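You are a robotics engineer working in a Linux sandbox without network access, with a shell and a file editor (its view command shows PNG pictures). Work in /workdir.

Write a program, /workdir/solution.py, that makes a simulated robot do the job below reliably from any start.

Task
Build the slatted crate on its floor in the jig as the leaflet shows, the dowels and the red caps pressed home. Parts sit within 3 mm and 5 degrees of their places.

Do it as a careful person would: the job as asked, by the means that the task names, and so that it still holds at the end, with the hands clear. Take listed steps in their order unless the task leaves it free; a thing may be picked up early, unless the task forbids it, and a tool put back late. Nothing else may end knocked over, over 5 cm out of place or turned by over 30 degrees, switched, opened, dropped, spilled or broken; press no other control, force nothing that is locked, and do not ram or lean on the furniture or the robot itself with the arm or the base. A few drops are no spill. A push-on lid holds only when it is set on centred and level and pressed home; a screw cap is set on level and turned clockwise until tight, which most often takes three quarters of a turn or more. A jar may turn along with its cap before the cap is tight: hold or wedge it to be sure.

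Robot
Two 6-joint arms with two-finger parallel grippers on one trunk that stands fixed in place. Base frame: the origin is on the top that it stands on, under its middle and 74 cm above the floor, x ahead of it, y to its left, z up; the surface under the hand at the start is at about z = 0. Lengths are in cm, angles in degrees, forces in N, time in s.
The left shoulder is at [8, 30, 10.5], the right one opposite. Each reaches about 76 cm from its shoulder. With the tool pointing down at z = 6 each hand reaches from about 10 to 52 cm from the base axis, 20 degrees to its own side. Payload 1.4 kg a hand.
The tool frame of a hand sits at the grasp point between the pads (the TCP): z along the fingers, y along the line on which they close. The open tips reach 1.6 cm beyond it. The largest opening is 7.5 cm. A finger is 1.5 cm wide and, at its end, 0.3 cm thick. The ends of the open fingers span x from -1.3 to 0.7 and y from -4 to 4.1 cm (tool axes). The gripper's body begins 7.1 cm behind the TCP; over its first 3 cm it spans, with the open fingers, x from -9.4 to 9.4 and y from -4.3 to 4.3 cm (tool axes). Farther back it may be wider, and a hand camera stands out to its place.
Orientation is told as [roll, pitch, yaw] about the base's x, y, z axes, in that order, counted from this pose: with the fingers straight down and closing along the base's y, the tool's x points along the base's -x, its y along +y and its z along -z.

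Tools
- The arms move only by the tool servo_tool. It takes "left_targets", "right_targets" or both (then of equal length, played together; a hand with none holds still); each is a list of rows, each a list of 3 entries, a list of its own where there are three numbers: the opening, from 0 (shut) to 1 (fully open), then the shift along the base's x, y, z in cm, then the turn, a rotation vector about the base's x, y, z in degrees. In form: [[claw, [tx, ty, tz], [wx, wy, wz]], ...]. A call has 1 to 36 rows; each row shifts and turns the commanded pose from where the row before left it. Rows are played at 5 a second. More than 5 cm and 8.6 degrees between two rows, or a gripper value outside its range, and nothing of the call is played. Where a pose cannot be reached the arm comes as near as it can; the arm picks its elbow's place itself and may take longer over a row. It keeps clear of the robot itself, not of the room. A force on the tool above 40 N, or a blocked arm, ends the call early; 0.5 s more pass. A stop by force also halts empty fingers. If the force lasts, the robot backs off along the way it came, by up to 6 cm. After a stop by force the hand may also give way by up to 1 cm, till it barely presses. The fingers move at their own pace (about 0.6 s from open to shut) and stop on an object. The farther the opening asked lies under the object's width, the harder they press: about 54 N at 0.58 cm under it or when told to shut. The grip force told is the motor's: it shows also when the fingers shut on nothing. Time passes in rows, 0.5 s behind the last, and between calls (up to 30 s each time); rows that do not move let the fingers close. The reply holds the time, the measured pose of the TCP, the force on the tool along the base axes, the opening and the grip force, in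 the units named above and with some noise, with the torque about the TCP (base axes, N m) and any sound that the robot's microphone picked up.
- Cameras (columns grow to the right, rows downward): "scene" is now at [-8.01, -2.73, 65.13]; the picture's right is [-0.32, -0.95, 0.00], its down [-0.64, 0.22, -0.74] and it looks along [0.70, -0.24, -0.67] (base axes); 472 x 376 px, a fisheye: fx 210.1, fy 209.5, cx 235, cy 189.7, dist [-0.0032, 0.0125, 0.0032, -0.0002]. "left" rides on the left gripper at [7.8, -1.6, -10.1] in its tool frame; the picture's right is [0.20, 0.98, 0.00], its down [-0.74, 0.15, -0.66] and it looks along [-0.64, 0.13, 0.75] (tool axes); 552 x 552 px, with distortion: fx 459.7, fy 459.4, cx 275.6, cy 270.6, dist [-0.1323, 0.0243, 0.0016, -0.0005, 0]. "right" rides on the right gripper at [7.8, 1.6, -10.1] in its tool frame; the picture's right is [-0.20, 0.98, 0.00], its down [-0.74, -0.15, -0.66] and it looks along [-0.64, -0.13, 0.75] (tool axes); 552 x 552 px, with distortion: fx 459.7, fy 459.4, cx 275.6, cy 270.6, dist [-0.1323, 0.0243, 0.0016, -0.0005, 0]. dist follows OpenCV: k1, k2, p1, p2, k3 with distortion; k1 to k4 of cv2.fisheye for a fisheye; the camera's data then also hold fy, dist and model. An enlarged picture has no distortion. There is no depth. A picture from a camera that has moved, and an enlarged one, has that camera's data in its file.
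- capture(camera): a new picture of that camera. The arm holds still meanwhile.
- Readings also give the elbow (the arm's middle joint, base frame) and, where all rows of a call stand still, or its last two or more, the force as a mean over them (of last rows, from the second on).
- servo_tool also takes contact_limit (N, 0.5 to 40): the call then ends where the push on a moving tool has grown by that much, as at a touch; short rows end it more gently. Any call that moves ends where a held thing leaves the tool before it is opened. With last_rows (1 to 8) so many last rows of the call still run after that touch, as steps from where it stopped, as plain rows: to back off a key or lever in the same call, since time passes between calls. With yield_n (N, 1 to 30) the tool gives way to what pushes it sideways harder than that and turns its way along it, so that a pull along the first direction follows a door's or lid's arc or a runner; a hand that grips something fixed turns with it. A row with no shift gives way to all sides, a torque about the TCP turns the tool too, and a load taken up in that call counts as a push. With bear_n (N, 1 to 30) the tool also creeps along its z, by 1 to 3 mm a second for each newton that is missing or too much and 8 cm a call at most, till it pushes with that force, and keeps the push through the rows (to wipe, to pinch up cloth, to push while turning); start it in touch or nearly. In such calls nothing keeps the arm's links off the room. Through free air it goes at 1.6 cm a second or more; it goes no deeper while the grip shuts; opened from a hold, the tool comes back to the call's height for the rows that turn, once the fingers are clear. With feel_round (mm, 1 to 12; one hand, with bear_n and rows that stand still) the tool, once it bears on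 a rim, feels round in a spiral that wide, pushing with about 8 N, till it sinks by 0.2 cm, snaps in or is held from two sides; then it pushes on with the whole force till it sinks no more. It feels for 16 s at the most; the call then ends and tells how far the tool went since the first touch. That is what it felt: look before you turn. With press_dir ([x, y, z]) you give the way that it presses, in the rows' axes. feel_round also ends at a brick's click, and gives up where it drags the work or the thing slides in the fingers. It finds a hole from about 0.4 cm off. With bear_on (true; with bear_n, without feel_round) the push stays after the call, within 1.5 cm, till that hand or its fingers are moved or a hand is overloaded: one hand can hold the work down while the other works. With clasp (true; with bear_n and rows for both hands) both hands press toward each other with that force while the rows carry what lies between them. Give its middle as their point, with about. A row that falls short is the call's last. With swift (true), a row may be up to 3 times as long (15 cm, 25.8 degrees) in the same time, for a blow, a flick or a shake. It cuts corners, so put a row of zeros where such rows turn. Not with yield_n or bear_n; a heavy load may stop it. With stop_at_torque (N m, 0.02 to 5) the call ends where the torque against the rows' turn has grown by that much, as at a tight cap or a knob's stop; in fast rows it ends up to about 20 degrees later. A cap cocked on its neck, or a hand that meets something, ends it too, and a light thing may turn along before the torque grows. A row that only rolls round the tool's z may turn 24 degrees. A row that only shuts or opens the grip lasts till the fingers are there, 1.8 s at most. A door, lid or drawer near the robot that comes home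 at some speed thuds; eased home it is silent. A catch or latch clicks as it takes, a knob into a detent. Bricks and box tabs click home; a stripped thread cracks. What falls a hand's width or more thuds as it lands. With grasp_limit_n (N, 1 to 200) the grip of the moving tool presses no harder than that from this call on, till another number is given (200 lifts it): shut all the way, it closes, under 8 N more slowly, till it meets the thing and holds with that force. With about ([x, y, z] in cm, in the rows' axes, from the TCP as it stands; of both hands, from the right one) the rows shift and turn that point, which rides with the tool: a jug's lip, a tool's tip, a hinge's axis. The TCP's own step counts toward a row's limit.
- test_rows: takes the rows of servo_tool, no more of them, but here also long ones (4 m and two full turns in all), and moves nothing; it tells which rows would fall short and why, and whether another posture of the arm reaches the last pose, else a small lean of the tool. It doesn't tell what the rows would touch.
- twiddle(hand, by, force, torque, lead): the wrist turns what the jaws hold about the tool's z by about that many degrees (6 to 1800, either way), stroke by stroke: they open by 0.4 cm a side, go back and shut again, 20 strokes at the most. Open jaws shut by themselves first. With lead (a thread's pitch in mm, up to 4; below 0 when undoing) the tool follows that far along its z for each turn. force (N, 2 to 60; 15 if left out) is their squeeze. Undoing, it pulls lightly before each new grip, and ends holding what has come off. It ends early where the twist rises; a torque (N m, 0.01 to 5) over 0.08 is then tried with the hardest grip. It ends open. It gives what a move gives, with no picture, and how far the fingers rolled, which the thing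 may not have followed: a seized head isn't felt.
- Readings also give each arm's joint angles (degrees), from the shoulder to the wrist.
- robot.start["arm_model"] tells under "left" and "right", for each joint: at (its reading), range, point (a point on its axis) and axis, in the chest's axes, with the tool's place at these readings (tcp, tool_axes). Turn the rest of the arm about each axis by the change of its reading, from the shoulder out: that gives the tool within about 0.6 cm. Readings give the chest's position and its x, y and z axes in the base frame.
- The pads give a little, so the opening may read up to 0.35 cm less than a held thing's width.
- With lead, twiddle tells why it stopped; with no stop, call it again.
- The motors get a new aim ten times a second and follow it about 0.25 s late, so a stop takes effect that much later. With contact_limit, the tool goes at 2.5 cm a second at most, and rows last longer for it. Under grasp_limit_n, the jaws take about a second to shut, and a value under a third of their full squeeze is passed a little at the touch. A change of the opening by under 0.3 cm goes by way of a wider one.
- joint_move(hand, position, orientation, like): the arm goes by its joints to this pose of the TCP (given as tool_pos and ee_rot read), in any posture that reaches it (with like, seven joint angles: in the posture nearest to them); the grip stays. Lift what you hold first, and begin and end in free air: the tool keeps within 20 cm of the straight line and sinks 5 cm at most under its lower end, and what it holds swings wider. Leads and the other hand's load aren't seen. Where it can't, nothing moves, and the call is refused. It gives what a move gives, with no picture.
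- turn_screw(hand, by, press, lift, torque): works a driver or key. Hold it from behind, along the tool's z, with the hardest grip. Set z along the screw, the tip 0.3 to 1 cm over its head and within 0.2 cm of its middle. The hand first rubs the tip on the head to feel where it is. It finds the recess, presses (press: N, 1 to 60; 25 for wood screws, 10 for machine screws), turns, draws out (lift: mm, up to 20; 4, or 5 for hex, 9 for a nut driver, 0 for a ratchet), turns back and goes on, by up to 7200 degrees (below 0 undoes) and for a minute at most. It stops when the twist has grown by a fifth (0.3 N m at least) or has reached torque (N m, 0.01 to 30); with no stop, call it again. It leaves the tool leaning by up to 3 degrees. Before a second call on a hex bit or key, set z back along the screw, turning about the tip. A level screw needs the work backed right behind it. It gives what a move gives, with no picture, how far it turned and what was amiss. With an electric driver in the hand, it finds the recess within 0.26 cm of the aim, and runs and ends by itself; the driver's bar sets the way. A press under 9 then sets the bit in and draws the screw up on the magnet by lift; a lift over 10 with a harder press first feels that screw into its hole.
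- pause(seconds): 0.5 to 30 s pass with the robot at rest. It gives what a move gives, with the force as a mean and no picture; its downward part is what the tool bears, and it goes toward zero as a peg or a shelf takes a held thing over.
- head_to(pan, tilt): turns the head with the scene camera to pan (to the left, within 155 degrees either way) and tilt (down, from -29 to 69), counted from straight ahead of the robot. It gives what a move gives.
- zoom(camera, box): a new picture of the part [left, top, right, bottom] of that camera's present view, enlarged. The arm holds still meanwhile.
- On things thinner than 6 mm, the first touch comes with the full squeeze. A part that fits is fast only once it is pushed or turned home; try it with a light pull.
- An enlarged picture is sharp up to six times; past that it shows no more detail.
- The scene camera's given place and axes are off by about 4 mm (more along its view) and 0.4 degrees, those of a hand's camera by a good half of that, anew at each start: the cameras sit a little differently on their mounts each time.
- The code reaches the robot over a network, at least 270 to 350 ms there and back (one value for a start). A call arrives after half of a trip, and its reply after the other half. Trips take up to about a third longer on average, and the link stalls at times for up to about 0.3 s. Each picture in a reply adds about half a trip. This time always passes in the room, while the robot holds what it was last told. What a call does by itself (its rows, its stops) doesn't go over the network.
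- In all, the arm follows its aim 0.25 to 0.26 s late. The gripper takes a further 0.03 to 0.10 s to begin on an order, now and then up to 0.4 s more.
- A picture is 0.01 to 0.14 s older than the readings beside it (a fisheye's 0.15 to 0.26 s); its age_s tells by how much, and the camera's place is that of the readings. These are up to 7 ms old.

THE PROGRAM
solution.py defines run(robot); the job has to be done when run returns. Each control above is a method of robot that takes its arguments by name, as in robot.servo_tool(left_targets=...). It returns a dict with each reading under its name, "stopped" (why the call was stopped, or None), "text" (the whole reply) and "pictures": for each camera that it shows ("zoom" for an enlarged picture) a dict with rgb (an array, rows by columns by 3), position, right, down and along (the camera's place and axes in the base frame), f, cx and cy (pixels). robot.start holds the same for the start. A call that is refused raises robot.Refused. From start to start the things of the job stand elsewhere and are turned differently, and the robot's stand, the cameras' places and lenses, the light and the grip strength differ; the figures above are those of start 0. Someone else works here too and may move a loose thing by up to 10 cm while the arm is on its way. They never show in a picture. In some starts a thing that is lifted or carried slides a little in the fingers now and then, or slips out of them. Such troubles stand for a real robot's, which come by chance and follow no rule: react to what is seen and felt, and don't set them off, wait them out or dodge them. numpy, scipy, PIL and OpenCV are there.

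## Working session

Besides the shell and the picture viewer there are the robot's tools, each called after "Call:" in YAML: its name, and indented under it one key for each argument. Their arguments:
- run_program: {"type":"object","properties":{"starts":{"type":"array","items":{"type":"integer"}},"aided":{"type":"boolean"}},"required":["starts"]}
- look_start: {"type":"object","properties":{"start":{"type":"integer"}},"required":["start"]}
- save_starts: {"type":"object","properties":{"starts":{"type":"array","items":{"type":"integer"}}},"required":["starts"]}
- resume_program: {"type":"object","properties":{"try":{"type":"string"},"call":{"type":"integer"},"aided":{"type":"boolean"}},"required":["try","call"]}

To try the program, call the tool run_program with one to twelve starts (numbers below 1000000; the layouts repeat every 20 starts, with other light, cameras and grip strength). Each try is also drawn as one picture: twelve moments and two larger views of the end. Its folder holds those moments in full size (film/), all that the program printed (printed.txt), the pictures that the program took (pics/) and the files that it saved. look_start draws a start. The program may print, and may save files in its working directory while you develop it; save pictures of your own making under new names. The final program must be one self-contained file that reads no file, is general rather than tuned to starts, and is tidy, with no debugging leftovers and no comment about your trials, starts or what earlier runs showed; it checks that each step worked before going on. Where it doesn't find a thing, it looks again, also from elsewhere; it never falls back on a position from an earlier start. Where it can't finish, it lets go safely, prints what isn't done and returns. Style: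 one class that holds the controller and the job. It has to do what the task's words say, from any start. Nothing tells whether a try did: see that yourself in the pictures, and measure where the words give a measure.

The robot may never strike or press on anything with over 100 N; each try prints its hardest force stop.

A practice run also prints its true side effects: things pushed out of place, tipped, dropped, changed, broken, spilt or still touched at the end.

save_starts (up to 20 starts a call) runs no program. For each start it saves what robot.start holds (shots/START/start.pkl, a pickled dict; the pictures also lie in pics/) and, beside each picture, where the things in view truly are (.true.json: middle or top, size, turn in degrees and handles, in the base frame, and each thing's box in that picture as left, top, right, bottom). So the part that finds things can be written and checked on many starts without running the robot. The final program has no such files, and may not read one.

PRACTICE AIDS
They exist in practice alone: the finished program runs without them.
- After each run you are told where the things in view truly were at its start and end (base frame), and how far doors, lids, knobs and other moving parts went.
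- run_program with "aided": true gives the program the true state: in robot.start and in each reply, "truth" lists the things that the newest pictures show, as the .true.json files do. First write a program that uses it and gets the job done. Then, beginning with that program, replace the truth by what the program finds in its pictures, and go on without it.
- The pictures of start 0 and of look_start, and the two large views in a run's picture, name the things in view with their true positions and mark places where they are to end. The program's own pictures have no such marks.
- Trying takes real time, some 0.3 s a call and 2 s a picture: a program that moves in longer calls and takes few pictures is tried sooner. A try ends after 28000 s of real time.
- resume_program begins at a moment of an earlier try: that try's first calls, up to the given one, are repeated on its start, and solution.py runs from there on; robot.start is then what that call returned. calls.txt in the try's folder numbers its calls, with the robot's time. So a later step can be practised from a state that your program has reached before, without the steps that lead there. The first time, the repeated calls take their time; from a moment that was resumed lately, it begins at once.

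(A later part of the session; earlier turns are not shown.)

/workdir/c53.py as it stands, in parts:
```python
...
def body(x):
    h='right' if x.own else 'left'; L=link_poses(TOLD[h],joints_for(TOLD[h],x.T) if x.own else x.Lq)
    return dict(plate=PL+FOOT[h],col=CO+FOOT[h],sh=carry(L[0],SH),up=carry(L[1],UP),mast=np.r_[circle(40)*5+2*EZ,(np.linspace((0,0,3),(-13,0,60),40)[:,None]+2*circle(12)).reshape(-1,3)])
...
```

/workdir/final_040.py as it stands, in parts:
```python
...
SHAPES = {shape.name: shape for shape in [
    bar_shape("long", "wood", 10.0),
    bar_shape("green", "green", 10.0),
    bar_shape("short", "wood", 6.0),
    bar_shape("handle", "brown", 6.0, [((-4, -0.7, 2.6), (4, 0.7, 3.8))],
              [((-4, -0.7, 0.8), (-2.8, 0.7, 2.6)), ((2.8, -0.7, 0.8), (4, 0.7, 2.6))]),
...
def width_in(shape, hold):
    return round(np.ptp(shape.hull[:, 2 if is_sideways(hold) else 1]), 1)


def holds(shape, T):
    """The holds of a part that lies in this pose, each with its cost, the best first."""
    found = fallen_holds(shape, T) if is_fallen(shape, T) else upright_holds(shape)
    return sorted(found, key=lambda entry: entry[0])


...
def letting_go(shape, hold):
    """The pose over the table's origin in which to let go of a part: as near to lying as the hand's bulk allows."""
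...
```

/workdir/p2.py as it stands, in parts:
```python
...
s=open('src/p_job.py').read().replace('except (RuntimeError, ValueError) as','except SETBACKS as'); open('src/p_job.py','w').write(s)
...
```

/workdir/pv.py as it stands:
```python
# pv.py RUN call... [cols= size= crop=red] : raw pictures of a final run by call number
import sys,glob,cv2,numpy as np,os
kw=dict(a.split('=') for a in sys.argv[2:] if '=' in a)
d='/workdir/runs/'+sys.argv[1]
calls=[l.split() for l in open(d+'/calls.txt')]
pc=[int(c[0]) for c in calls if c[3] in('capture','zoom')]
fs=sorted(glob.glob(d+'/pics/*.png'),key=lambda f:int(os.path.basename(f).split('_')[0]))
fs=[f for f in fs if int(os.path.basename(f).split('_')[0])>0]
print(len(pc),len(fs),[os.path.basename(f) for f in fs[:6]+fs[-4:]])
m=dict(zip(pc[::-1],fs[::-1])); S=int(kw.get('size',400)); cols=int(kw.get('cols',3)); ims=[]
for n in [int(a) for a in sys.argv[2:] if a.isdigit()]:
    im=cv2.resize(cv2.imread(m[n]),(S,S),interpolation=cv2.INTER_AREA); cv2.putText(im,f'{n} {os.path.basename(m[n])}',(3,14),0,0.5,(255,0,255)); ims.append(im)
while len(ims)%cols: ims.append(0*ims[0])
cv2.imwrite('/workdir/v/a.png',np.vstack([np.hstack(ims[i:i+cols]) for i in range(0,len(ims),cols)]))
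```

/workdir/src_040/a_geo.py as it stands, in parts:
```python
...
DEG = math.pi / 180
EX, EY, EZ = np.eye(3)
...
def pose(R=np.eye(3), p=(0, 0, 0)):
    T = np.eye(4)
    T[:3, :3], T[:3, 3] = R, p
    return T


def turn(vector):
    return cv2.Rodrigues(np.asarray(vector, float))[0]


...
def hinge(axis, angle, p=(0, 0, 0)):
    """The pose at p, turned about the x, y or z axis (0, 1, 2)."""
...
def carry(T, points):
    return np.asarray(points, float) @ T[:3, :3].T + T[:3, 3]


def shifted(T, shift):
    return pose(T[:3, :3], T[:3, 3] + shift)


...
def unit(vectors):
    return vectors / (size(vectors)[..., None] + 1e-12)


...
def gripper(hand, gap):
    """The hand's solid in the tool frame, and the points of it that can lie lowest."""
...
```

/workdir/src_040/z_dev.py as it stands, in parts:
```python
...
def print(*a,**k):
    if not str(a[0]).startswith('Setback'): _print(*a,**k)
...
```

```bash
cd /workdir && cat runs/040_start1005/printed.txt; ls runs/040_start1005; sed -n '845,1010p' runs/040_start1005/calls.txt | cut -c1-150 | awk 'NR%1==0' | head -170 | awk '{$2="";print}' | cut -c1-110 | grep -v "capture\|zoom" | head -120; cat src/z_dev.py | head -100; cat mk.py
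```

```text
Setback: the right arm stopped (stopped in row 11 (right hand): the held thing left the tool; the commanded pose is now the measured one).
A green slat slipped from the right hand.
Setback: the right arm stopped (stopped in row 8 (right hand): the held thing left the tool; the commanded pose is now the measured one).
A green slat slipped from the right hand.
Setback: the left arm stopped (stopped in row 1 (left hand): the held thing left the tool; the commanded pose is now the measured one).
A handle slipped from the left hand.
Setback: the left arm stopped (stopped in row 13 (left hand): the held thing left the tool; the commanded pose is now the measured one).
A handle slipped from the left hand.
Setback: the left arm can't get there.
Setback: the handle isn't where it was.
Setback: the right arm stopped (stopped in row 15 (right hand): the held thing left the tool; the commanded pose is now the measured one).
A handle slipped from the right hand.
Setback: the handle isn't where it was.
Setback: the right arm can't get there.
Setback: the handle isn't where it was.
Stopped because the handle isn't where it was. Not done: handle, cap, cap, cap, cap.
calls.txt
film
film.png
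pics
printed.txt
solution.py
845  s servo_tool
847  s servo_tool
848  s servo_tool
850  s servo_tool
851  s servo_tool
852  s servo_tool
853  s servo_tool
855  s servo_tool
857  s servo_tool
858  s servo_tool
859  s servo_tool
860  s servo_tool
861  s servo_tool
862  s servo_tool
864  s servo_tool
865  s servo_tool
867  s servo_tool
868  s servo_tool
870  s test_rows
871  s test_rows
872  s test_rows
873  s servo_tool
874  s servo_tool
875  s servo_tool
876  s servo_tool
878  s servo_tool
880  s servo_tool
881  s servo_tool
882  s servo_tool
884  s servo_tool
886  s servo_tool
887  s servo_tool
888  s servo_tool
889  s servo_tool
891  s test_rows
892  s test_rows
893  s test_rows
894  s test_rows
895  s servo_tool
896  s servo_tool
900  s servo_tool
902  s servo_tool
903  s servo_tool
905  s servo_tool
907  s servo_tool
909  s servo_tool
910  s servo_tool
911  s servo_tool
913  s servo_tool
914  s servo_tool
915  s servo_tool
916  s servo_tool
918  s servo_tool
920  s servo_tool
922  s test_rows
923  s test_rows
924  s servo_tool
926  s servo_tool
928  s servo_tool
929  s servo_tool
930  s servo_tool
932  s servo_tool
933  s servo_tool
936  s servo_tool
937  s servo_tool
938  s servo_tool
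939  s servo_tool
941  s servo_tool
942  s servo_tool
943  s servo_tool
944  s servo_tool
948  s servo_tool
949  s servo_tool
951  s servo_tool
952  s servo_tool
954  s servo_tool
955  s servo_tool
957  s servo_tool
959  s servo_tool
960  s servo_tool
961  s servo_tool
962  s servo_tool
964  s servo_tool
965  s servo_tool
967  s servo_tool
968  s servo_tool
969  s servo_tool
970  s servo_tool
972  s servo_tool
974  s head_to
977  s servo_tool
978  s servo_tool
979  s servo_tool


import pickle, time, traceback, os, sys
KIND={'long drilled slat':'long','short drilled slat':'short','green slat':'green','crate handle':'handle','corner dowel':'dowel','dowel cap':'cap'}
RESUME=None
STOP_AFTER=99
TIME_CAP=3000
_print=print
def print(*a,**k):
    if not str(a[0]).startswith('Setback'): _print(*a,**k)
class Dev(CrateBuilder):
    def __init__(self,robot,out='log.txt'):
        self.n=0; self.log=[]; self.moves=[]; self.views=[]; self.out=open(out,'w') if isinstance(out,str) else out; self.t0=time.time(); self.truth=None; self.npic=0
        self.log.append((0,'start',{},self.strip(robot.start),None)); self.robot=robot
        if not RESUME: super().__init__(robot)
    def strip(self,r):
        r=dict(r); r['pictures']={c:{k:v for k,v in p.items() if k!='rgb'} for c,p in r.get('pictures',{}).items()}; return r
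    def say(self,*a):
        with np.printoptions(precision=1,suppress=True,linewidth=220): print(self.n,*a,file=self.out); self.out.flush()
    def ask(self,control,**kw):
        r=super().ask(control,**kw); self.n+=1; self.log.append((self.n,control,kw,self.strip(r),None)); self.npic+=len(r.get('pictures',{}))
        if r.get('pictures'): self.truth=r.get('truth')
        if r.get('time_s',0)-self.log[0][3]['time_s']>TIME_CAP: raise KeyboardInterrupt
        extra=[l for l in r['text'].split('\n') if l and not l.startswith(('left_','right_','time_s','chest','head pan','left joints allow','right joints allow','taken','stops so far')) and 'times; it has' not in l]
        if extra: self.say('   !',extra)
        return r
    def adopt(self,picture,camera):
        v=super().adopt(picture,camera); v.n=self.n; v.truth=self.truth; v.name=camera.parent.hand or 'scene'; self.views.append((self.n,self.npic-1,v.name,v.fits)); return v
    def errors(self,truth):
        o=[]; E={}
        for t in self.things:
            c=carry(self.where(t),(t.shape.hull.min(0)+t.shape.hull.max(0))/2); C=[c-x['centre'] for x in truth or [] if KIND.get(x['name'])==t.shape.name]
            if C and size(min(C,key=size))<2.5: E[id(t)]=(t,min(C,key=size))
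        return E
    def study(self,view,*done):
        super().study(view,*done); E=self.errors(view.truth); ix={id(t):i for i,t in enumerate(self.things)}
        self.say('    v',view.n,view.name[0],' '.join(f"{t.shape.name[0]}{ix.get(id(t),'?')}:{f.support*100:.0f}"+(f"/{f.surprise:.0f}" if f.surprise>8 else '')+('' if s else f'X{len(f.marks)}') for t,Y,f,s in view.fits),'|',' '.join(f"{t.shape.name[0]}{ix[id(t)]}{np.round(e*10).astype(int).tolist()}".replace(' ','') for t,e in E.values() if t.parent is not None and (t.parent.hand or not t.shape.reach)))
        return view
    def snapshot(self):
        d={k:v for k,v in self.__dict__.items() if k not in('robot','out','log','moves','views','t0','n','npic','truth','survey')}
        d['reading']=self.strip(self.reading); d['cache']={}; d['chart']=None; d['album']=[]
        w=self.head.wide_view; self.head.wide_view=Record(**{**w.__dict__,'rgb':np.zeros(w.rgb.shape[:2]+(0,)),'cache':{}})
        S=[t.shape for t in self.things]
        for t in self.things: t.shape=t.shape.name
        s=pickle.dumps(d); self.head.wide_view=w
        for t,x in zip(self.things,S): t.shape=x
        return s
    def restore(self,s):
        d=pickle.loads(s); self.__dict__.update(d)
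        for t in self.things: t.shape=SHAPES[t.shape]
        for a in self.arms.values(): a.__dict__.setdefault('doubts',0)
        for t in self.things: t.__dict__.setdefault('sightings',0)
        if self.furniture[0,3]==1.1: self.furniture=np.r_[stand_balls(),self.furniture[186:]]
        if np.allclose(self.furniture[0],[3.3,21,0,1]): self.furniture=np.r_[stand_balls(),self.furniture[574:]]
        self.parked_balls={hand:own_balls(link_poses(arm.told,PARKED)) for hand,arm in self.arms.items()}
        if self.todo and isinstance(self.todo[0],tuple):
            for a in self.arms.values(): a.told.offset=0; a.offset=self.true_joints(a)-a.q; a.__dict__.setdefault('shunned',[]); a.__dict__.setdefault('width',0)
            self.lost=[]; self.snapped=False; self.attempt=None; P=leaflet(); n=20-len(self.todo); self.todo=P[n:]
            for t in self.things: t.sockets={}; t.place=None
            for p in P[:n]: self.assign(p,min((t for t in self.things if t.shape.name==p.kind),key=lambda t:np.abs(self.off_seat(p,t)).max()))
    def save(self):
        pickle.dump(self.log,open('log.pkl','wb')); pickle.dump(self.moves,open('moves.pkl','wb'))
        pickle.dump([(n,k,c,[(t.shape.name,Y@small(f.step),f.marks[:,:3].astype(np.float32),f.hits.astype(np.float16),s,Y) for t,Y,f,s in F]) for n,k,c,F in self.views],open('views.pkl','wb'))
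    def setback(self,e):
        self.say('SETBACK',e,'@',' '.join(x.name for x in traceback.extract_tb(e.__traceback__)[1:] if x.name!='g')); self.checkpoint(); self.save()
    def checkpoint(self):
        open(f'state{self.n}.pkl','wb').write(self.snapshot())
def _wrap(name,fmt=None,cp=False):
    f=getattr(CrateBuilder,name)
    def g(self,*a,**k):
        if cp:
            self.checkpoint()
            if name!='rake' and 20-len(self.todo)>=STOP_AFTER: raise KeyboardInterrupt
        if fmt: self.say(name,*fmt(self,*a))
        t=time.time(); r=f(self,*a,**k)
        if not fmt and time.time()-t>4: self.say('   slow',name,round(time.time()-t))
        return r
    g.__name__=name; setattr(Dev,name,g)
for _n in ('fit','square_up'): _wrap(_n,lambda s,*a:([(p.kind,p.sockets,round(p.level,1)) for p in a],'=== t',s.reading['time_s'],'real',round(time.time()-s.t0)),True)
_wrap('pick',lambda s,p,*a:(p.arm.hand,p.thing.shape.name,s.where(p.thing)[:3,3],'cost',round(p.cost,1),'gap',p.gap,'at',(inverse(s.where(p.thing))@p.grasp)[:3,3],'pitch/roll',np.degrees(np.arcsin(-p.grasp[2,:2])),'q',np.round(joints_for(p.arm,p.grasp)/DEG)))
for _n in ('set_down','insert'): _wrap(_n,lambda s,a,*r:(a.hand,))
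_wrap('rake',lambda s,c,g,p:(len(g),'t',s.reading['time_s']),True)
_wrap('locate',lambda s,k,T,r:(k,T[:3,3]))
for _n in ('route','plan_rake','plan_fetch','viewpoint','guess_poses','enter_best'): _wrap(_n)
def run(robot):
    d=Dev(robot); msg='done'
    try:
        if RESUME:
            import base64,zlib; d.restore(zlib.decompress(base64.b64decode(RESUME))); d.survey=lambda:None; d.build()
        else: d.build()
    except BaseException as e: d.say(traceback.format_exc()); msg='FAIL '+repr(e)
    finally: d.save()
    print(msg,'calls',d.n,'pics',d.npic,'real',round(time.time()-d.t0),'cpu',round(time.process_time()),'left',len(getattr(d,'todo',[])))
import sys,glob,base64,zlib
s=''.join(open(f).read() for f in sorted(glob.glob('/workdir/src/[a-w]_*.py')))
if 'final' in sys.argv: s=''.join(l for l in s.splitlines(True) if '#DEV' not in l)
else:
    s+=open('/workdir/src/z_dev.py').read()
    for a in sys.argv[1:]:
        if a.endswith('.pkl'): s=s.replace('RESUME=None','RESUME=%r'%base64.b64encode(zlib.compress(open(a,'rb').read())))
        elif a.isdigit(): s=s.replace('STOP_AFTER=99','STOP_AFTER='+a)
        else: s+=open(a).read()
compile(s,'s','exec'); open('/workdir/solution.py','w').write(s); print(len(s.splitlines()),'lines')
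```

```bash
cd /workdir && cat e12.py; echo ------; cat c84.py; echo -----; timeout 300 python c84.py 2>&1 | tail -40; grep -n "handle" src/b_parts.py
```

```text
def exp(self):
    def goal_of(place):
        shape, depth = SHAPES[place.kind], place.mouth - place.level
        return [(0,descent(T, depth + 1.2, max(depth - 2, 0.15))) for T in alike(shape, self.seat(place))]
    def tip(kind,angle,drop):
        arm=self.pick(self.plan_fetch(self.loose(kind))); thing=arm.load; H=inverse(thing.T); B=self.obstacles()
        S=self.bare_spots(SHAPES['long']); S=[S[k] for k in self.chance.permutation(len(S))]
        for c,spot in S:
            if c>0 or spot[0,3]<18: continue
            P=[spot@hinge(2,s)@hinge(0,a*DEG)@hinge(2,-heading(H[:3,0])) for s in (0,math.pi) for a in (angle,-angle)]
            P=[shifted(T,(drop-carry(T,thing.shape.hull)[:,2].min())*EZ-carry(T,middle_of(thing.shape))*[1,1,0]+spot[:3,3]) for T in P]
            pl=self.plan_place(arm,thing.shape,H,[(0,descent(T,4,0)) for T in P],B)
            if pl: break
        self.carry_to(arm,pl[1]); self.glide(arm,pl[1][1]@H); T=self.where(thing); arm.load=None; self.attach(thing,None,T,0,0); thing.missed=LOST
        self.set_fingers(arm,4); tool=self.where(arm); self.glide(arm,shifted(tool,-5*tool[:3,2])); self.withdraw(arm)
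    def get(place):
        self.find_lost(place); arm=self.fetch(place.kind,goal_of(place)); self.say('X got',place.kind); self.set_down(arm)
    self.persist(self.rake_out)
    for kind,angle,drop in (('handle',58,2.2),('cap',62,2.5),('short',66,2.5),('cap',75,5),('dowel',50,1)):
        place=next(p for p in self.todo if p.kind==kind)
        try:
            self.say('X tip',kind); self.persist(tip,kind,angle,drop); self.say('X tipped',kind)
            if kind=='dowel': self.persist(self.fit,place); self.say('X fitted')
            else: self.persist(get,place)
        except SETBACKS as e: self.say('X FAILED',kind,e); self.free_hands()
    raise KeyboardInterrupt
Dev.assemble=exp
------
from c22 import *
import re
np.set_printoptions(precision=1,suppress=True,linewidth=200)
for run in sorted(glob.glob('runs/0[23]*')):
    if not os.path.exists(run+'/log.txt') or not os.path.exists(run+'/log.pkl'): continue
    L=None; T=open(run+'/log.txt').read()
    for m in re.finditer(r'(\d+) set_down (\w+)',T):
        n,h=int(m[1]),m[2]; L=L or {e[0]:e for e in pickle.load(open(run+'/log.pkl','rb'))}
        S=[k for k in range(n,n+25) if k in L and L[k][1]=='servo_tool' and h+'_targets' in L[k][2] and L[k][2][h+'_targets'][0][0]>0][:1]
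        if not S or h+'_ee_rot' not in L[S[0]-1][3]: continue
        k=S[0]; r=L[k-1][3]
        if abs(r[h+'_ee_rot'][0])>20 and r.get('truth'):
            f=lambda k:[(t['name'],t['centre'],t.get('tilt')) for t in [min(L[k][3]['truth'],key=lambda t:size(np.subtract(t['centre'],r[h+'_tool_pos'])))]][0]
            print(run[5:],k,r[h+'_ee_rot'],r[h+'_joint angles'][4:],f(k-1),f(k)[1:],f(k+2)[1:])
-----
029_start501 12 [-54.5, -3.1, 46.1] [74.2, 39.1, -32.5] ('long drilled slat', [30.0, 54.2, 1.7], 146) ([30.1, 54.1, 1.3], 147) ([29.5, 54.8, 0.8], 180)
034_start714 901 [51.8, 5.6, -15.7] [-14.9, 56.5, 66.0] ('short drilled slat', [24.0, 0.3, 1.6], 40) ([24.0, 0.2, 1.3], 38) ([24.0, -0.3, 0.8], 0)
036_start810 846 [-64.8, -22.3, -54.4] [17.4, 155.5, 4.4] ('crate handle', [11.9, -62.9, 3.1], 33) ([8.8, -62.9, 1.1], 99) ([8.8, -62.9, 1.1], 99)
15:LAYERS = ["long", "short", "green", "short", "long", "handle"]
86:    bar_shape("handle", "brown", 6.0, [((-4, -0.7, 2.6), (4, 0.7, 3.8))],
```

```bash
cd /workdir && python pv.py 040_start1005 877 879 883 885 890 897 925 931 934 940 966 971 size=380 cols=4; sed -n '880,892p;930,942p;960,972p' runs/040_start1005/calls.txt | cut -c1-200
```

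```text
398 398 ['001_left.png', '005_right.png', '010_scene.png', '011_zoom.png', '012_zoom.png', '013_zoom.png', '1031_zoom.png', '1033_right.png', '1035_scene.png', '1036_zoom.png']
880 1613.7 s servo_tool
881 1615.1 s servo_tool
882 1622.0 s servo_tool
883 1622.3 s capture
884 1627.4 s servo_tool
885 1627.7 s capture
886 1630.8 s servo_tool
887 1633.4 s servo_tool
888 1634.6 s servo_tool
889 1636.6 s servo_tool
890 1637.0 s zoom
891 1637.6 s test_rows
892 1637.9 s test_rows
930 1735.4 s servo_tool
931 1735.7 s capture
932 1744.2 s servo_tool
933 1745.7 s servo_tool
934 1746.0 s capture
935 1746.5 s zoom
936 1751.5 s servo_tool
937 1753.0 s servo_tool
938 1755.8 s servo_tool
939 1758.7 s servo_tool
940 1759.0 s capture
941 1767.4 s servo_tool
942 1769.7 s servo_tool
960 1825.2 s servo_tool
961 1827.2 s servo_tool
962 1830.6 s servo_tool
963 1831.0 s capture
964 1839.5 s servo_tool
965 1842.7 s servo_tool
966 1843.0 s capture
967 1846.0 s servo_tool
968 1848.7 s servo_tool
969 1850.1 s servo_tool
970 1852.9 s servo_tool
971 1853.3 s zoom
972 1859.4 s servo_tool
```

View /workdir/v/a.png

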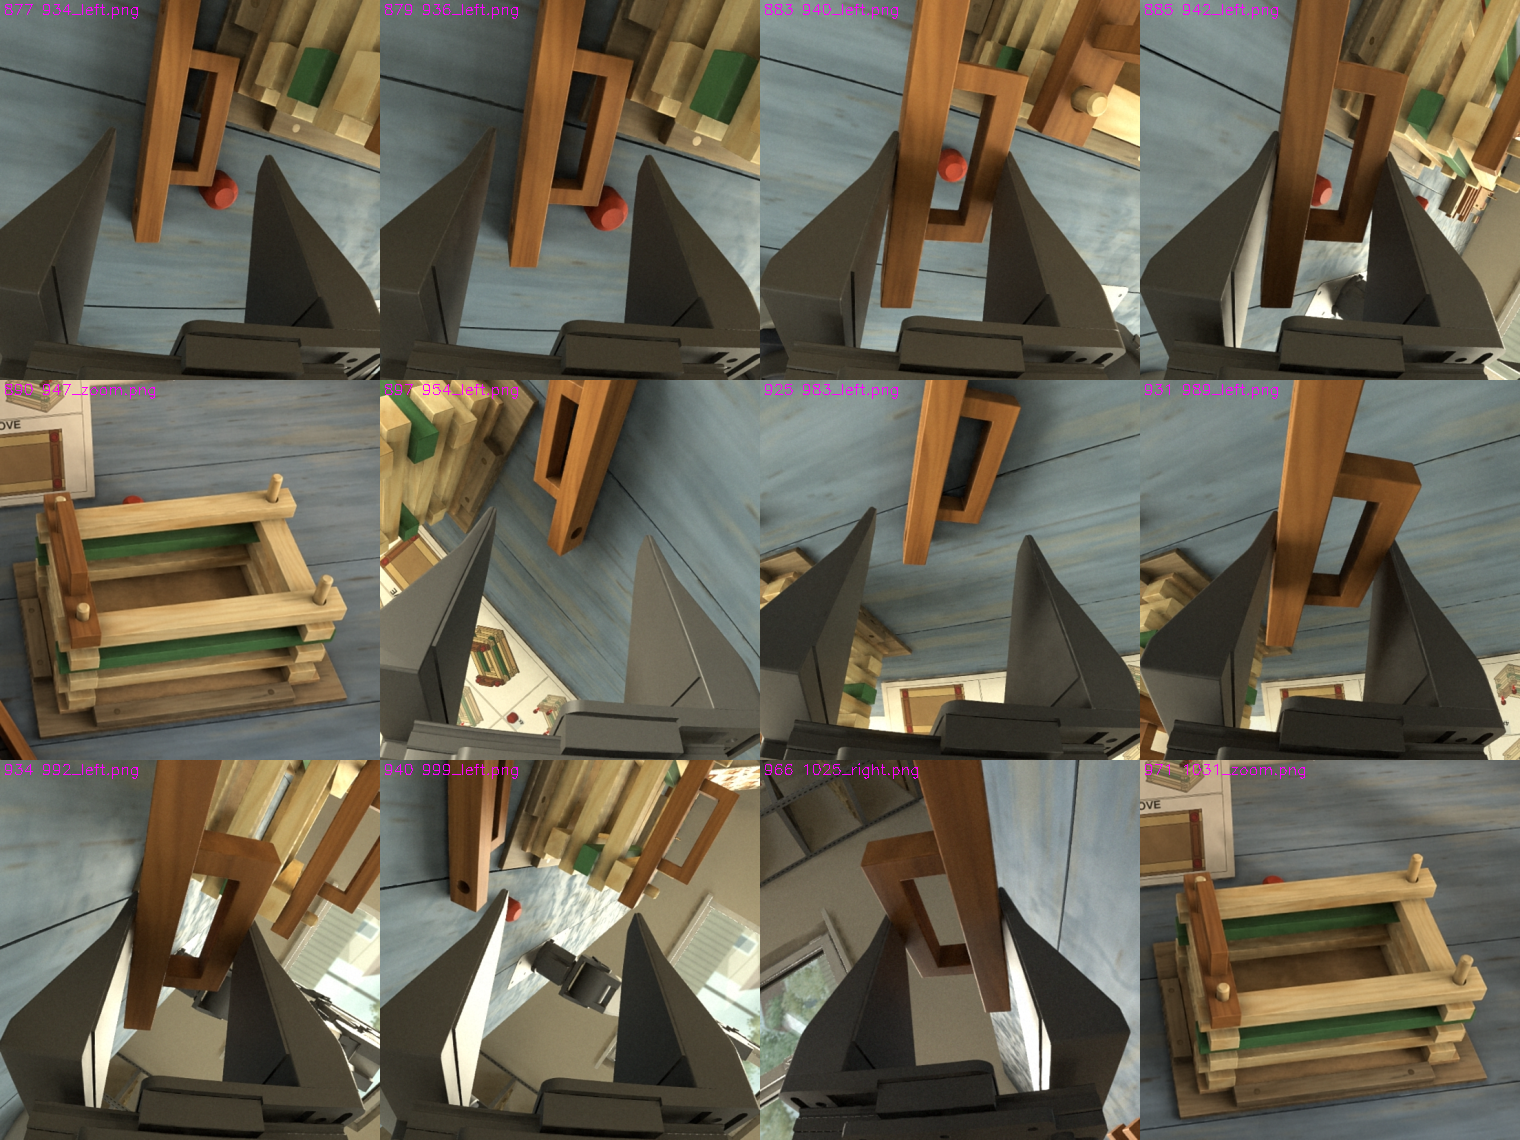

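```bash
cd /workdir && sed -n 1,138p src/b_parts.py
```

```text
# ---------------------------------------------------------------- the kit
# A bar's frame is in the middle of its slat, x along it. The floor's is between
# its four holes, level with their mouths. Dowels and caps have theirs at the foot.

SLAT_HALF_WIDTH, SLAT_THICK = 1.2, 1.6
DOWEL_LENGTH, DOWEL_RADIUS, DOWEL_DEPTH = 12.4, 0.5, 1.6
CAP_HEIGHT, CAP_RADIUS, CAP_DEPTH = 2.1, 1.2, 1.2
SNAP_TRAVEL, HOLE_PLAY = 0.4, 0.05
FLOOR_TOP, RACK_FOOT, RACK_TOP = 2.8, 0.6, 3.2
DOWEL_TOP = DOWEL_LENGTH - DOWEL_DEPTH
SOCKETS = np.array([[6.0, 10, 0], [6, -10, 0], [-6, 10, 0], [-6, -10, 0]])
LONG_SIDES, SHORT_SIDES = [[0, 1], [2, 3]], [[0, 2], [1, 3]]
EDGE_ROUNDING = np.array([[0.01, 0.01, 0.09], [-0.01, -0.01, -0.01]])
LAYERS = ["long", "short", "green", "short", "long", "handle"]


def leaflet():
    """The places of the parts, in the order in which they are fitted."""
    steps = [("dowel", [socket], 0.0, -DOWEL_DEPTH) for socket in range(len(SOCKETS))]
    for layer, kind in enumerate(LAYERS):
        steps += [(kind, side, DOWEL_TOP, layer * SLAT_THICK) for side in (SHORT_SIDES if layer % 2 else LONG_SIDES)]
    steps += [("cap", [socket], DOWEL_TOP, DOWEL_TOP - CAP_DEPTH) for socket in range(len(SOCKETS))]
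    return [Record(kind=kind, sockets=at, mouth=mouth, level=level, part=None) for kind, at, mouth, level in steps]


def edge_marks(a, b, spacing=0.7, inset=0.25, most=22):
    """Points along an edge, short of its ends, each with the edge's direction."""
    a, b = np.array(a, float), np.array(b, float)
    along = unit(b - a)
    count = int(np.clip(size(b - a) / spacing, 4, most))
    return np.c_[np.linspace(a + inset * along, b - inset * along, count), np.tile(along, (count, 1))]


def box_balls(low, high):
    """Points along a box's edges, and balls that fill it."""
    low, high = np.array(low, float), np.array(high, float)
    points = lattice(low, high, 0.81)
    on_edge = (np.isclose(points, low) | np.isclose(points, high)).sum(1) > 1
    radius = (high - low).min() / 2
    return np.r_[balls_at(points[on_edge], 0.0), balls_at(lattice(low + radius, high - radius, 1.5), radius)]


def box_shape(name, colour, boxes, holes=(), reach=0.0, plain=()):
    """A part made of boxes; holes are (centre, radius, 1 in a top face or -1 in a bottom face)."""
    edges = []
    for low, high in boxes:
        span = np.array([low, high]) + EDGE_ROUNDING
        for axis, first, second in itertools.product(range(3), (0, 1), (0, 1)):
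            u, v = (axis + 1) % 3, (axis + 2) % 3
            ends = span.copy()
            ends[:, u], ends[:, v] = span[first, u], span[second, v]
            normals = np.eye(3)[[u, v]] * [[2 * first - 1], [2 * second - 1]]
            edges.append(Record(marks=edge_marks(*ends), normals=normals, widths=(span[1] - span[0])[[v, u]]))
    boxes = list(boxes) + list(plain)
    label = name if len(boxes) > 1 else name + " slat"
    return Record(name=name, label=label, colour=colour, edges=edges, holes=holes, rings=None, reach=reach,
                  solid=np.concatenate([block(*box) for box in boxes]),
                  hull=np.concatenate([corners(*box) for box in boxes]),
                  balls=np.concatenate([box_balls(*box) for box in boxes]))


def bar_shape(name, colour, reach, extra=(), plain=()):
    half = np.array([reach + 2, SLAT_HALF_WIDTH, SLAT_THICK / 2])
    holes = [(np.array([end * reach, 0, face * half[2]]), 0.54, face) for face in (1, -1) for end in (1, -1)]
    return box_shape(name, colour, [(-half, half), *extra], holes, reach, plain)


def round_shape(name, colour, profile):
    """A turned part, from its radius at each height."""
    rings = np.concatenate([circle(32) * radius + height * EZ for height, radius in profile])
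    top, radius = np.max(profile, 0)
    if top > 4 * radius:
        balls = balls_at(lattice((0, 0, 0.4), (0, 0, top - 0.4), 0.4), radius)
    else:
        balls = balls_at(np.r_[rings[::2], rings[::4] * [0.5, 0.5, 1], [[0, 0, 0], [0, 0, top]]], 0.0)
    return Record(name=name, label=name, colour=colour, edges=[], holes=(), rings=rings, reach=0.0,
                  solid=column(radius, 0, top), hull=rings[::4], balls=balls)


BATTENS = [((-8, y - 1.2, -1.6), (8, y + 1.2, 0)) for y in (-10, 10)]
SHAPES = {shape.name: shape for shape in [
    bar_shape("long", "wood", 10.0),
    bar_shape("green", "green", 10.0),
    bar_shape("short", "wood", 6.0),
    bar_shape("handle", "brown", 6.0, [((-4, -0.7, 2.6), (4, 0.7, 3.8))],
              [((-4, -0.7, 0.8), (-2.8, 0.7, 2.6)), ((2.8, -0.7, 0.8), (4, 0.7, 2.6))]),
    round_shape("dowel", "wood", [(0, 0.39), (0.11, DOWEL_RADIUS), (12.29, DOWEL_RADIUS), (DOWEL_LENGTH, 0.39)]),
    round_shape("cap", "red", [(0, CAP_RADIUS), (1.5, CAP_RADIUS), (CAP_HEIGHT, 0.6)]),
    box_shape("floor", "wood", BATTENS, [(socket, 0.52, 1) for socket in SOCKETS],
              plain=[((-8, -12, -2.2), (8, 12, -1.62))]),
]}
JIG_BOXES = [((-10.2, -14.2, -2.8), (10.2, 14.2, -2.25)),
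             ((8.2, -8.8, -2.2), (9.8, 8.8, -0.9)), ((-9.8, -8.8, -2.2), (-8.2, 8.8, -0.9)),
             ((-4.5, 12.2, -2.2), (4.5, 13.8, -0.9)), ((-4.5, -13.8, -2.2), (4.5, -12.2, -0.9))]
RACK_BOX, RACK_HOLES = ((-9.6, -1.8, 0), (9.6, 1.8, RACK_TOP)), np.array([-7.5, -2.5, 2.5, 7.5])
FINGER_OUTLINE = [(-1.91, 0, 0), (-0.49, 0, 1.54), (0.62, 0, 1.54), (0.62, 0.28, 1.54), (0.62, 0.55, 0)]


def finger_outline():
    """The edges of the open fingers that their own camera sees against the room."""
    line = np.array(FINGER_OUTLINE) + FULL_GAP / 2 * EY
    return [edge_marks(a * flip, b * flip, 0.25, 0.08)
            for flip in ([1, 1, 1], [1, -1, 1]) for a, b in zip(line, line[1:])]


def outline(shape, eye, focal):
    """The edges of a part that face the eye (in the part's frame), each as rows of point and direction."""
    if shape.rings is not None:
        return round_outline(shape.rings, eye)
    lines = []
    for edge in shape.edges:
        sight = eye - edge.marks[:, :3]
        pixels = sight @ edge.normals.T * edge.widths * focal / (sight ** 2).sum(1, keepdims=True)
        narrow, wide = pixels.min(1), pixels.max(1)
        lines.append(edge.marks[(wide > 3) & ((narrow < 0) | (narrow > 3.5))])
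    for centre, radius, face in shape.holes:
        if unit(eye - centre)[2] * face > 0.3:
            lines.append(np.c_[centre + radius * circle(16), np.cross(EZ, circle(16))])
    return lines


def round_outline(rings, eye):
    sight = unit(rings.mean(0) - eye)
    across = unit(np.cross(sight, EZ + 1e-3 * EX))
    rays = rings - eye
    flat = rays @ np.array([across, np.cross(sight, across)]).T / (rays @ sight)[:, None]
    rim = rings[ConvexHull(flat).vertices]
    lines, ends = [], []
    for a, b in zip(rim, np.roll(rim, -1, 0)):
        if size(b - a) > 1:
            lines.append(edge_marks(a, b, 0.26, 0.15, 46))
        else:
            ends.append(np.r_[(a + b) / 2, unit(b - a)])
    ends = np.array(ends)
    upper = ends[:, 2] > rings[:, 2].max() / 2
    return lines + [ends[upper], ends[~upper]]
```

```bash
cd /workdir && grep -n "def gripper" -A32 src/a_geo.py; grep -n "^JOINT_\|^STOPS\|^LIMITS\|^FOOT\|RANGE" src/a_geo.py; grep -n "def joints_for" -A34 src/a_geo.py; grep -n "def arm_solid" -A12 src/a_geo.py
cat > c90.py <<'E'
import importlib.util,numpy as np
sp=importlib.util.spec_from_file_location('s','/workdir/final_040.py'); s=importlib.util.module_from_spec(sp); sp.loader.exec_module(s)
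globals().update(s.__dict__)
for name in ('handle','short','cap'):
    sh=SHAPES[name]; T=hinge(0,math.pi/2)
    out=set()
    for c,h in holds(sh,T)[:400]:
        L=letting_go(sh,h); body=gripper('left',width_in(sh,h)+1.0)
        pivot=min(carry(L,sh.hull),key=lambda c:c[2]); sw=pose(turn(unit(np.cross(L[:3,2],EZ))*12*DEG),pivot)@shifted(L,-pivot)
        out.add((round(math.degrees(math.asin(-(T@h)[2,0]))),round(math.degrees(math.acos(L[2,2]))),round(carry(L@h,body.bulges)[:,2].min(),1),round(carry(sw@h,body.bulges)[:,2].min(),1)))
    print(name,[tuple(map(float,o)) for o in sorted(out)])
E
python c90.py
```

```text
306:def gripper(hand, gap):
307-    """The hand's solid in the tool frame, and the points of it that can lie lowest."""
308-    side = -SIDE[hand]
309-    finger = placed(FINGER_SOLID, pose(p=(0, gap / 2, 0)))
310-    camera = corners((-1.35, -1.35, -2.7), (1.35, 1.35, 0.05))
311-    strut = placed(block((1, -0.6, -12.7), (12.5, 0.6, -10.7)), hinge(2, side * 0.137, (-4.4, 0, 0)))
312-    solid = np.r_[finger, finger * [1, -1, 1, 1], PALM_SOLID, strut,
313-                  placed(block(camera[0], camera[-1]), CAMERA_MOUNT[hand])]
314-    tips = corners((-0.7, -gap / 2 - 0.28, 1.65), (0.65, gap / 2 + 0.28, 1.65))[::2]
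315-    wide = max(4.5, gap / 2 + 2)
316-    bulges = np.r_[corners((-9.8, -wide, -9.2), (0.8, wide, -5.1)), carry(CAMERA_MOUNT[hand], camera)]
317-    return Record(solid=solid, tips=tips, bulges=bulges)
318-
319-
320-def arm_solid(links):
321-    return np.concatenate([placed(solid, T) for solid, T in zip(LINK_SOLIDS, links)])
322-
323-
324-def arm_balls(arm, links):
325-    """Balls that cover an arm from its shoulder to its hand."""
326-    spans = [(0, (1.2, -1.3, -0.3), (1.2, 1.3, -0.3), 2, 4), (1, (0, 0, 0), (0, 0, 21), 5, 3.7),
327-             (2, (0, 0, 0), (-6, 0, 6), 3, 5.5), (2, (-6, 0, 10), (-6, 0, 24.5), 5, 4.2),
328-             (3, (-6, 0, 7), (0, 0, 7), 3, 4), (6, (-4.4, 0, -14), (-4.4, 0, -8), 3, 4),
329-             (6, (-7.5, 0, -7), (-1.5, 0, -7), 3, 5.5), (6, (-2, 0, -3), (0, 0, 0), 2, 4),
330-             (6, (1, 0, -11.5), (8.6, -1.8 * SIDE[arm.hand], -11), 3, 2.3)]
331-    return np.concatenate([balls_at(carry(links[k], np.linspace(a, b, n)), r) for k, a, b, n, r in spans])
332-
333-
334-def own_balls(links):
335-    """Balls that cover the shoulder, the upper arm and, the last three, the elbow: what a hand can meet."""
336-    return np.r_[balls_at(carry(links[0], [(1.2, -1.3, -0.3), (1.2, 1.3, -0.3)]), 4.0),
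337-                 balls_at(carry(links[1], np.outer(np.arange(0, 26, 3.5), EZ)), 3.3),
338-                 balls_at(carry(links[2], np.outer((0.1, 0.3, 0.5), FOREARM_END)), 4.0)]
183:FOOT = {hand: np.array([6.0, 30 * side, 0]) for hand, side in SIDE.items()}
189:JOINT_MIN = np.array([-148, -88, 27, -88, 8, -118]) * DEG
190:JOINT_MAX = np.array([173, 118, 165, 88, 172, 118]) * DEG
256:def joints_for(arm, T):
257-    """The joint angles for a tool pose; None beyond the arm's length."""
258-    side, foot = SIDE[arm.hand], arm.parent.T
259-    R = foot[:3, :3].T @ T[:3, :3]
260-    x, y, z = (T[:3, 3] - foot[:3, 3]) @ foot[:3, :3] - R @ TOOL_TIP
261-    swing = math.atan2(y, x)
262-    R = hinge(2, -swing)[:3, :3] @ R
263-    pitch = math.atan2(R[0, 2], R[2, 2]) % (2 * math.pi)
264-    R = hinge(1, -pitch)[:3, :3] @ R
265-    out = math.hypot(x, y) - SHOULDER_OUT - WRIST * math.sin(pitch)
266-    up = z - SHOULDER_UP - WRIST * math.cos(pitch)
267-    cosine = (out * out + up * up - UPPER_ARM ** 2 - FOREARM ** 2) / (2 * UPPER_ARM * FOREARM)
268-    if abs(cosine) >= 1:
269-        return None
270-    elbow = math.acos(cosine)
271-    shoulder = math.atan2(out, up) - math.atan2(FOREARM * math.sin(elbow), UPPER_ARM + FOREARM * cosine)
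272-    elbow += FOREARM_BEND
273-    return np.array([-side * swing, shoulder, elbow, pitch - shoulder - elbow,
274-                     math.pi / 2 - side * math.atan2(-R[1, 2], R[2, 2]), -side * math.atan2(-R[0, 1], R[0, 0])])
275-
276-
277-def joint_room(arm, q):
278-    """The angle that is left to the nearest joint stop."""
279-    return min((q - arm.offset - JOINT_MIN).min(), (JOINT_MAX + arm.offset - q).min())
280-
281-
282-def within_stops(arm, q, margin):
283-    return q.clip(JOINT_MIN + arm.offset + margin, JOINT_MAX + arm.offset - margin)
284-
285-
286-def reaching(arm, q, point, target):
287-    """The posture with the same wrist that takes a point of the tool frame to a target close by."""
288-    for _ in range(2):
289-        links = link_poses(arm, q)
290-        twists, here = joint_twists(arm, links)[:, :3], carry(links[6], point)
320:def arm_solid(links):
321-    return np.concatenate([placed(solid, T) for solid, T in zip(LINK_SOLIDS, links)])
322-
323-
324-def arm_balls(arm, links):
325-    """Balls that cover an arm from its shoulder to its hand."""
326-    spans = [(0, (1.2, -1.3, -0.3), (1.2, 1.3, -0.3), 2, 4), (1, (0, 0, 0), (0, 0, 21), 5, 3.7),
327-             (2, (0, 0, 0), (-6, 0, 6), 3, 5.5), (2, (-6, 0, 10), (-6, 0, 24.5), 5, 4.2),
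328-             (3, (-6, 0, 7), (0, 0, 7), 3, 4), (6, (-4.4, 0, -14), (-4.4, 0, -8), 3, 4),
329-             (6, (-7.5, 0, -7), (-1.5, 0, -7), 3, 5.5), (6, (-2, 0, -3), (0, 0, 0), 2, 4),
330-             (6, (1, 0, -11.5), (8.6, -1.8 * SIDE[arm.hand], -11), 3, 2.3)]
331-    return np.concatenate([balls_at(carry(links[k], np.linspace(a, b, n)), r) for k, a, b, n, r in spans])
332-
handle [(-40.0, 177.0, -1.8, -1.9), (-33.0, 177.0, -1.7, -1.5), (-25.0, 69.0, 1.5, 0.8), (-15.0, 42.0, 1.5, 0.4), (-5.0, 27.0, 1.2, -0.2), (3.0, 24.0, 1.2, -0.4), (10.0, 24.0, 1.1, -0.4), (15.0, 24.0, 1.1, -0.4), (20.0, 24.0, 1.0, -0.5), (25.0, 27.0, 1.2, -0.2), (30.0, 27.0, 1.1, -0.3), (35.0, 30.0, 1.2, -0.1), (40.0, 33.0, 1.3, 0.1)]
short [(-40.0, 177.0, -3.0, -2.9), (-33.0, 177.0, -2.9, -2.6), (-25.0, 75.0, 1.5, 0.6), (-15.0, 54.0, 1.7, 0.5), (-5.0, 39.0, 1.5, -0.1), (3.0, 36.0, 1.6, -0.1), (10.0, 36.0, 1.5, -0.1), (15.0, 36.0, 1.4, -0.2), (20.0, 39.0, 1.7, 0.1), (25.0, 39.0, 1.5, 0.0), (30.0, 42.0, 1.7, 0.2), (35.0, 42.0, 1.5, 0.0), (40.0, 45.0, 1.5, 0.2), (40.0, 51.0, 1.5, 0.6)]
cap [(-40.0, 3.0, 1.4, -2.2), (-40.0, 99.0, 1.5, -1.0), (-33.0, 9.0, 1.3, -2.3), (-33.0, 93.0, 1.6, -0.9), (-25.0, 15.0, 0.9, -2.7), (-25.0, 84.0, 1.5, -0.8), (-15.0, 27.0, 1.5, -2.0), (-15.0, 75.0, 1.7, -0.6), (-5.0, 39.0, 2.0, -1.3), (-5.0, 66.0, 1.9, -0.4), (3.0, 45.0, 1.5, -1.9), (3.0, 57.0, 1.8, -0.6), (10.0, 48.0, 1.5, -1.0), (10.0, 54.0, 2.0, -1.2), (15.0, 45.0, 1.9, -0.5), (15.0, 57.0, 1.5, -1.8), (20.0, 39.0, 1.7, -0.8), (20.0, 63.0, 1.8, -1.5), (25.0, 33.0, 1.5, -1.0), (25.0, 69.0, 2.0, -1.2), (30.0, 27.0, 1.3, -1.3), (30.0, 72.0, 1.5, -1.7), (35.0, 21.0, 1.0, -1.6), (35.0, 78.0, 1.7, -1.5), (40.0, 18.0, 1.4, -1.2), (40.0, 84.0, 1.8, -1.2)]
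```

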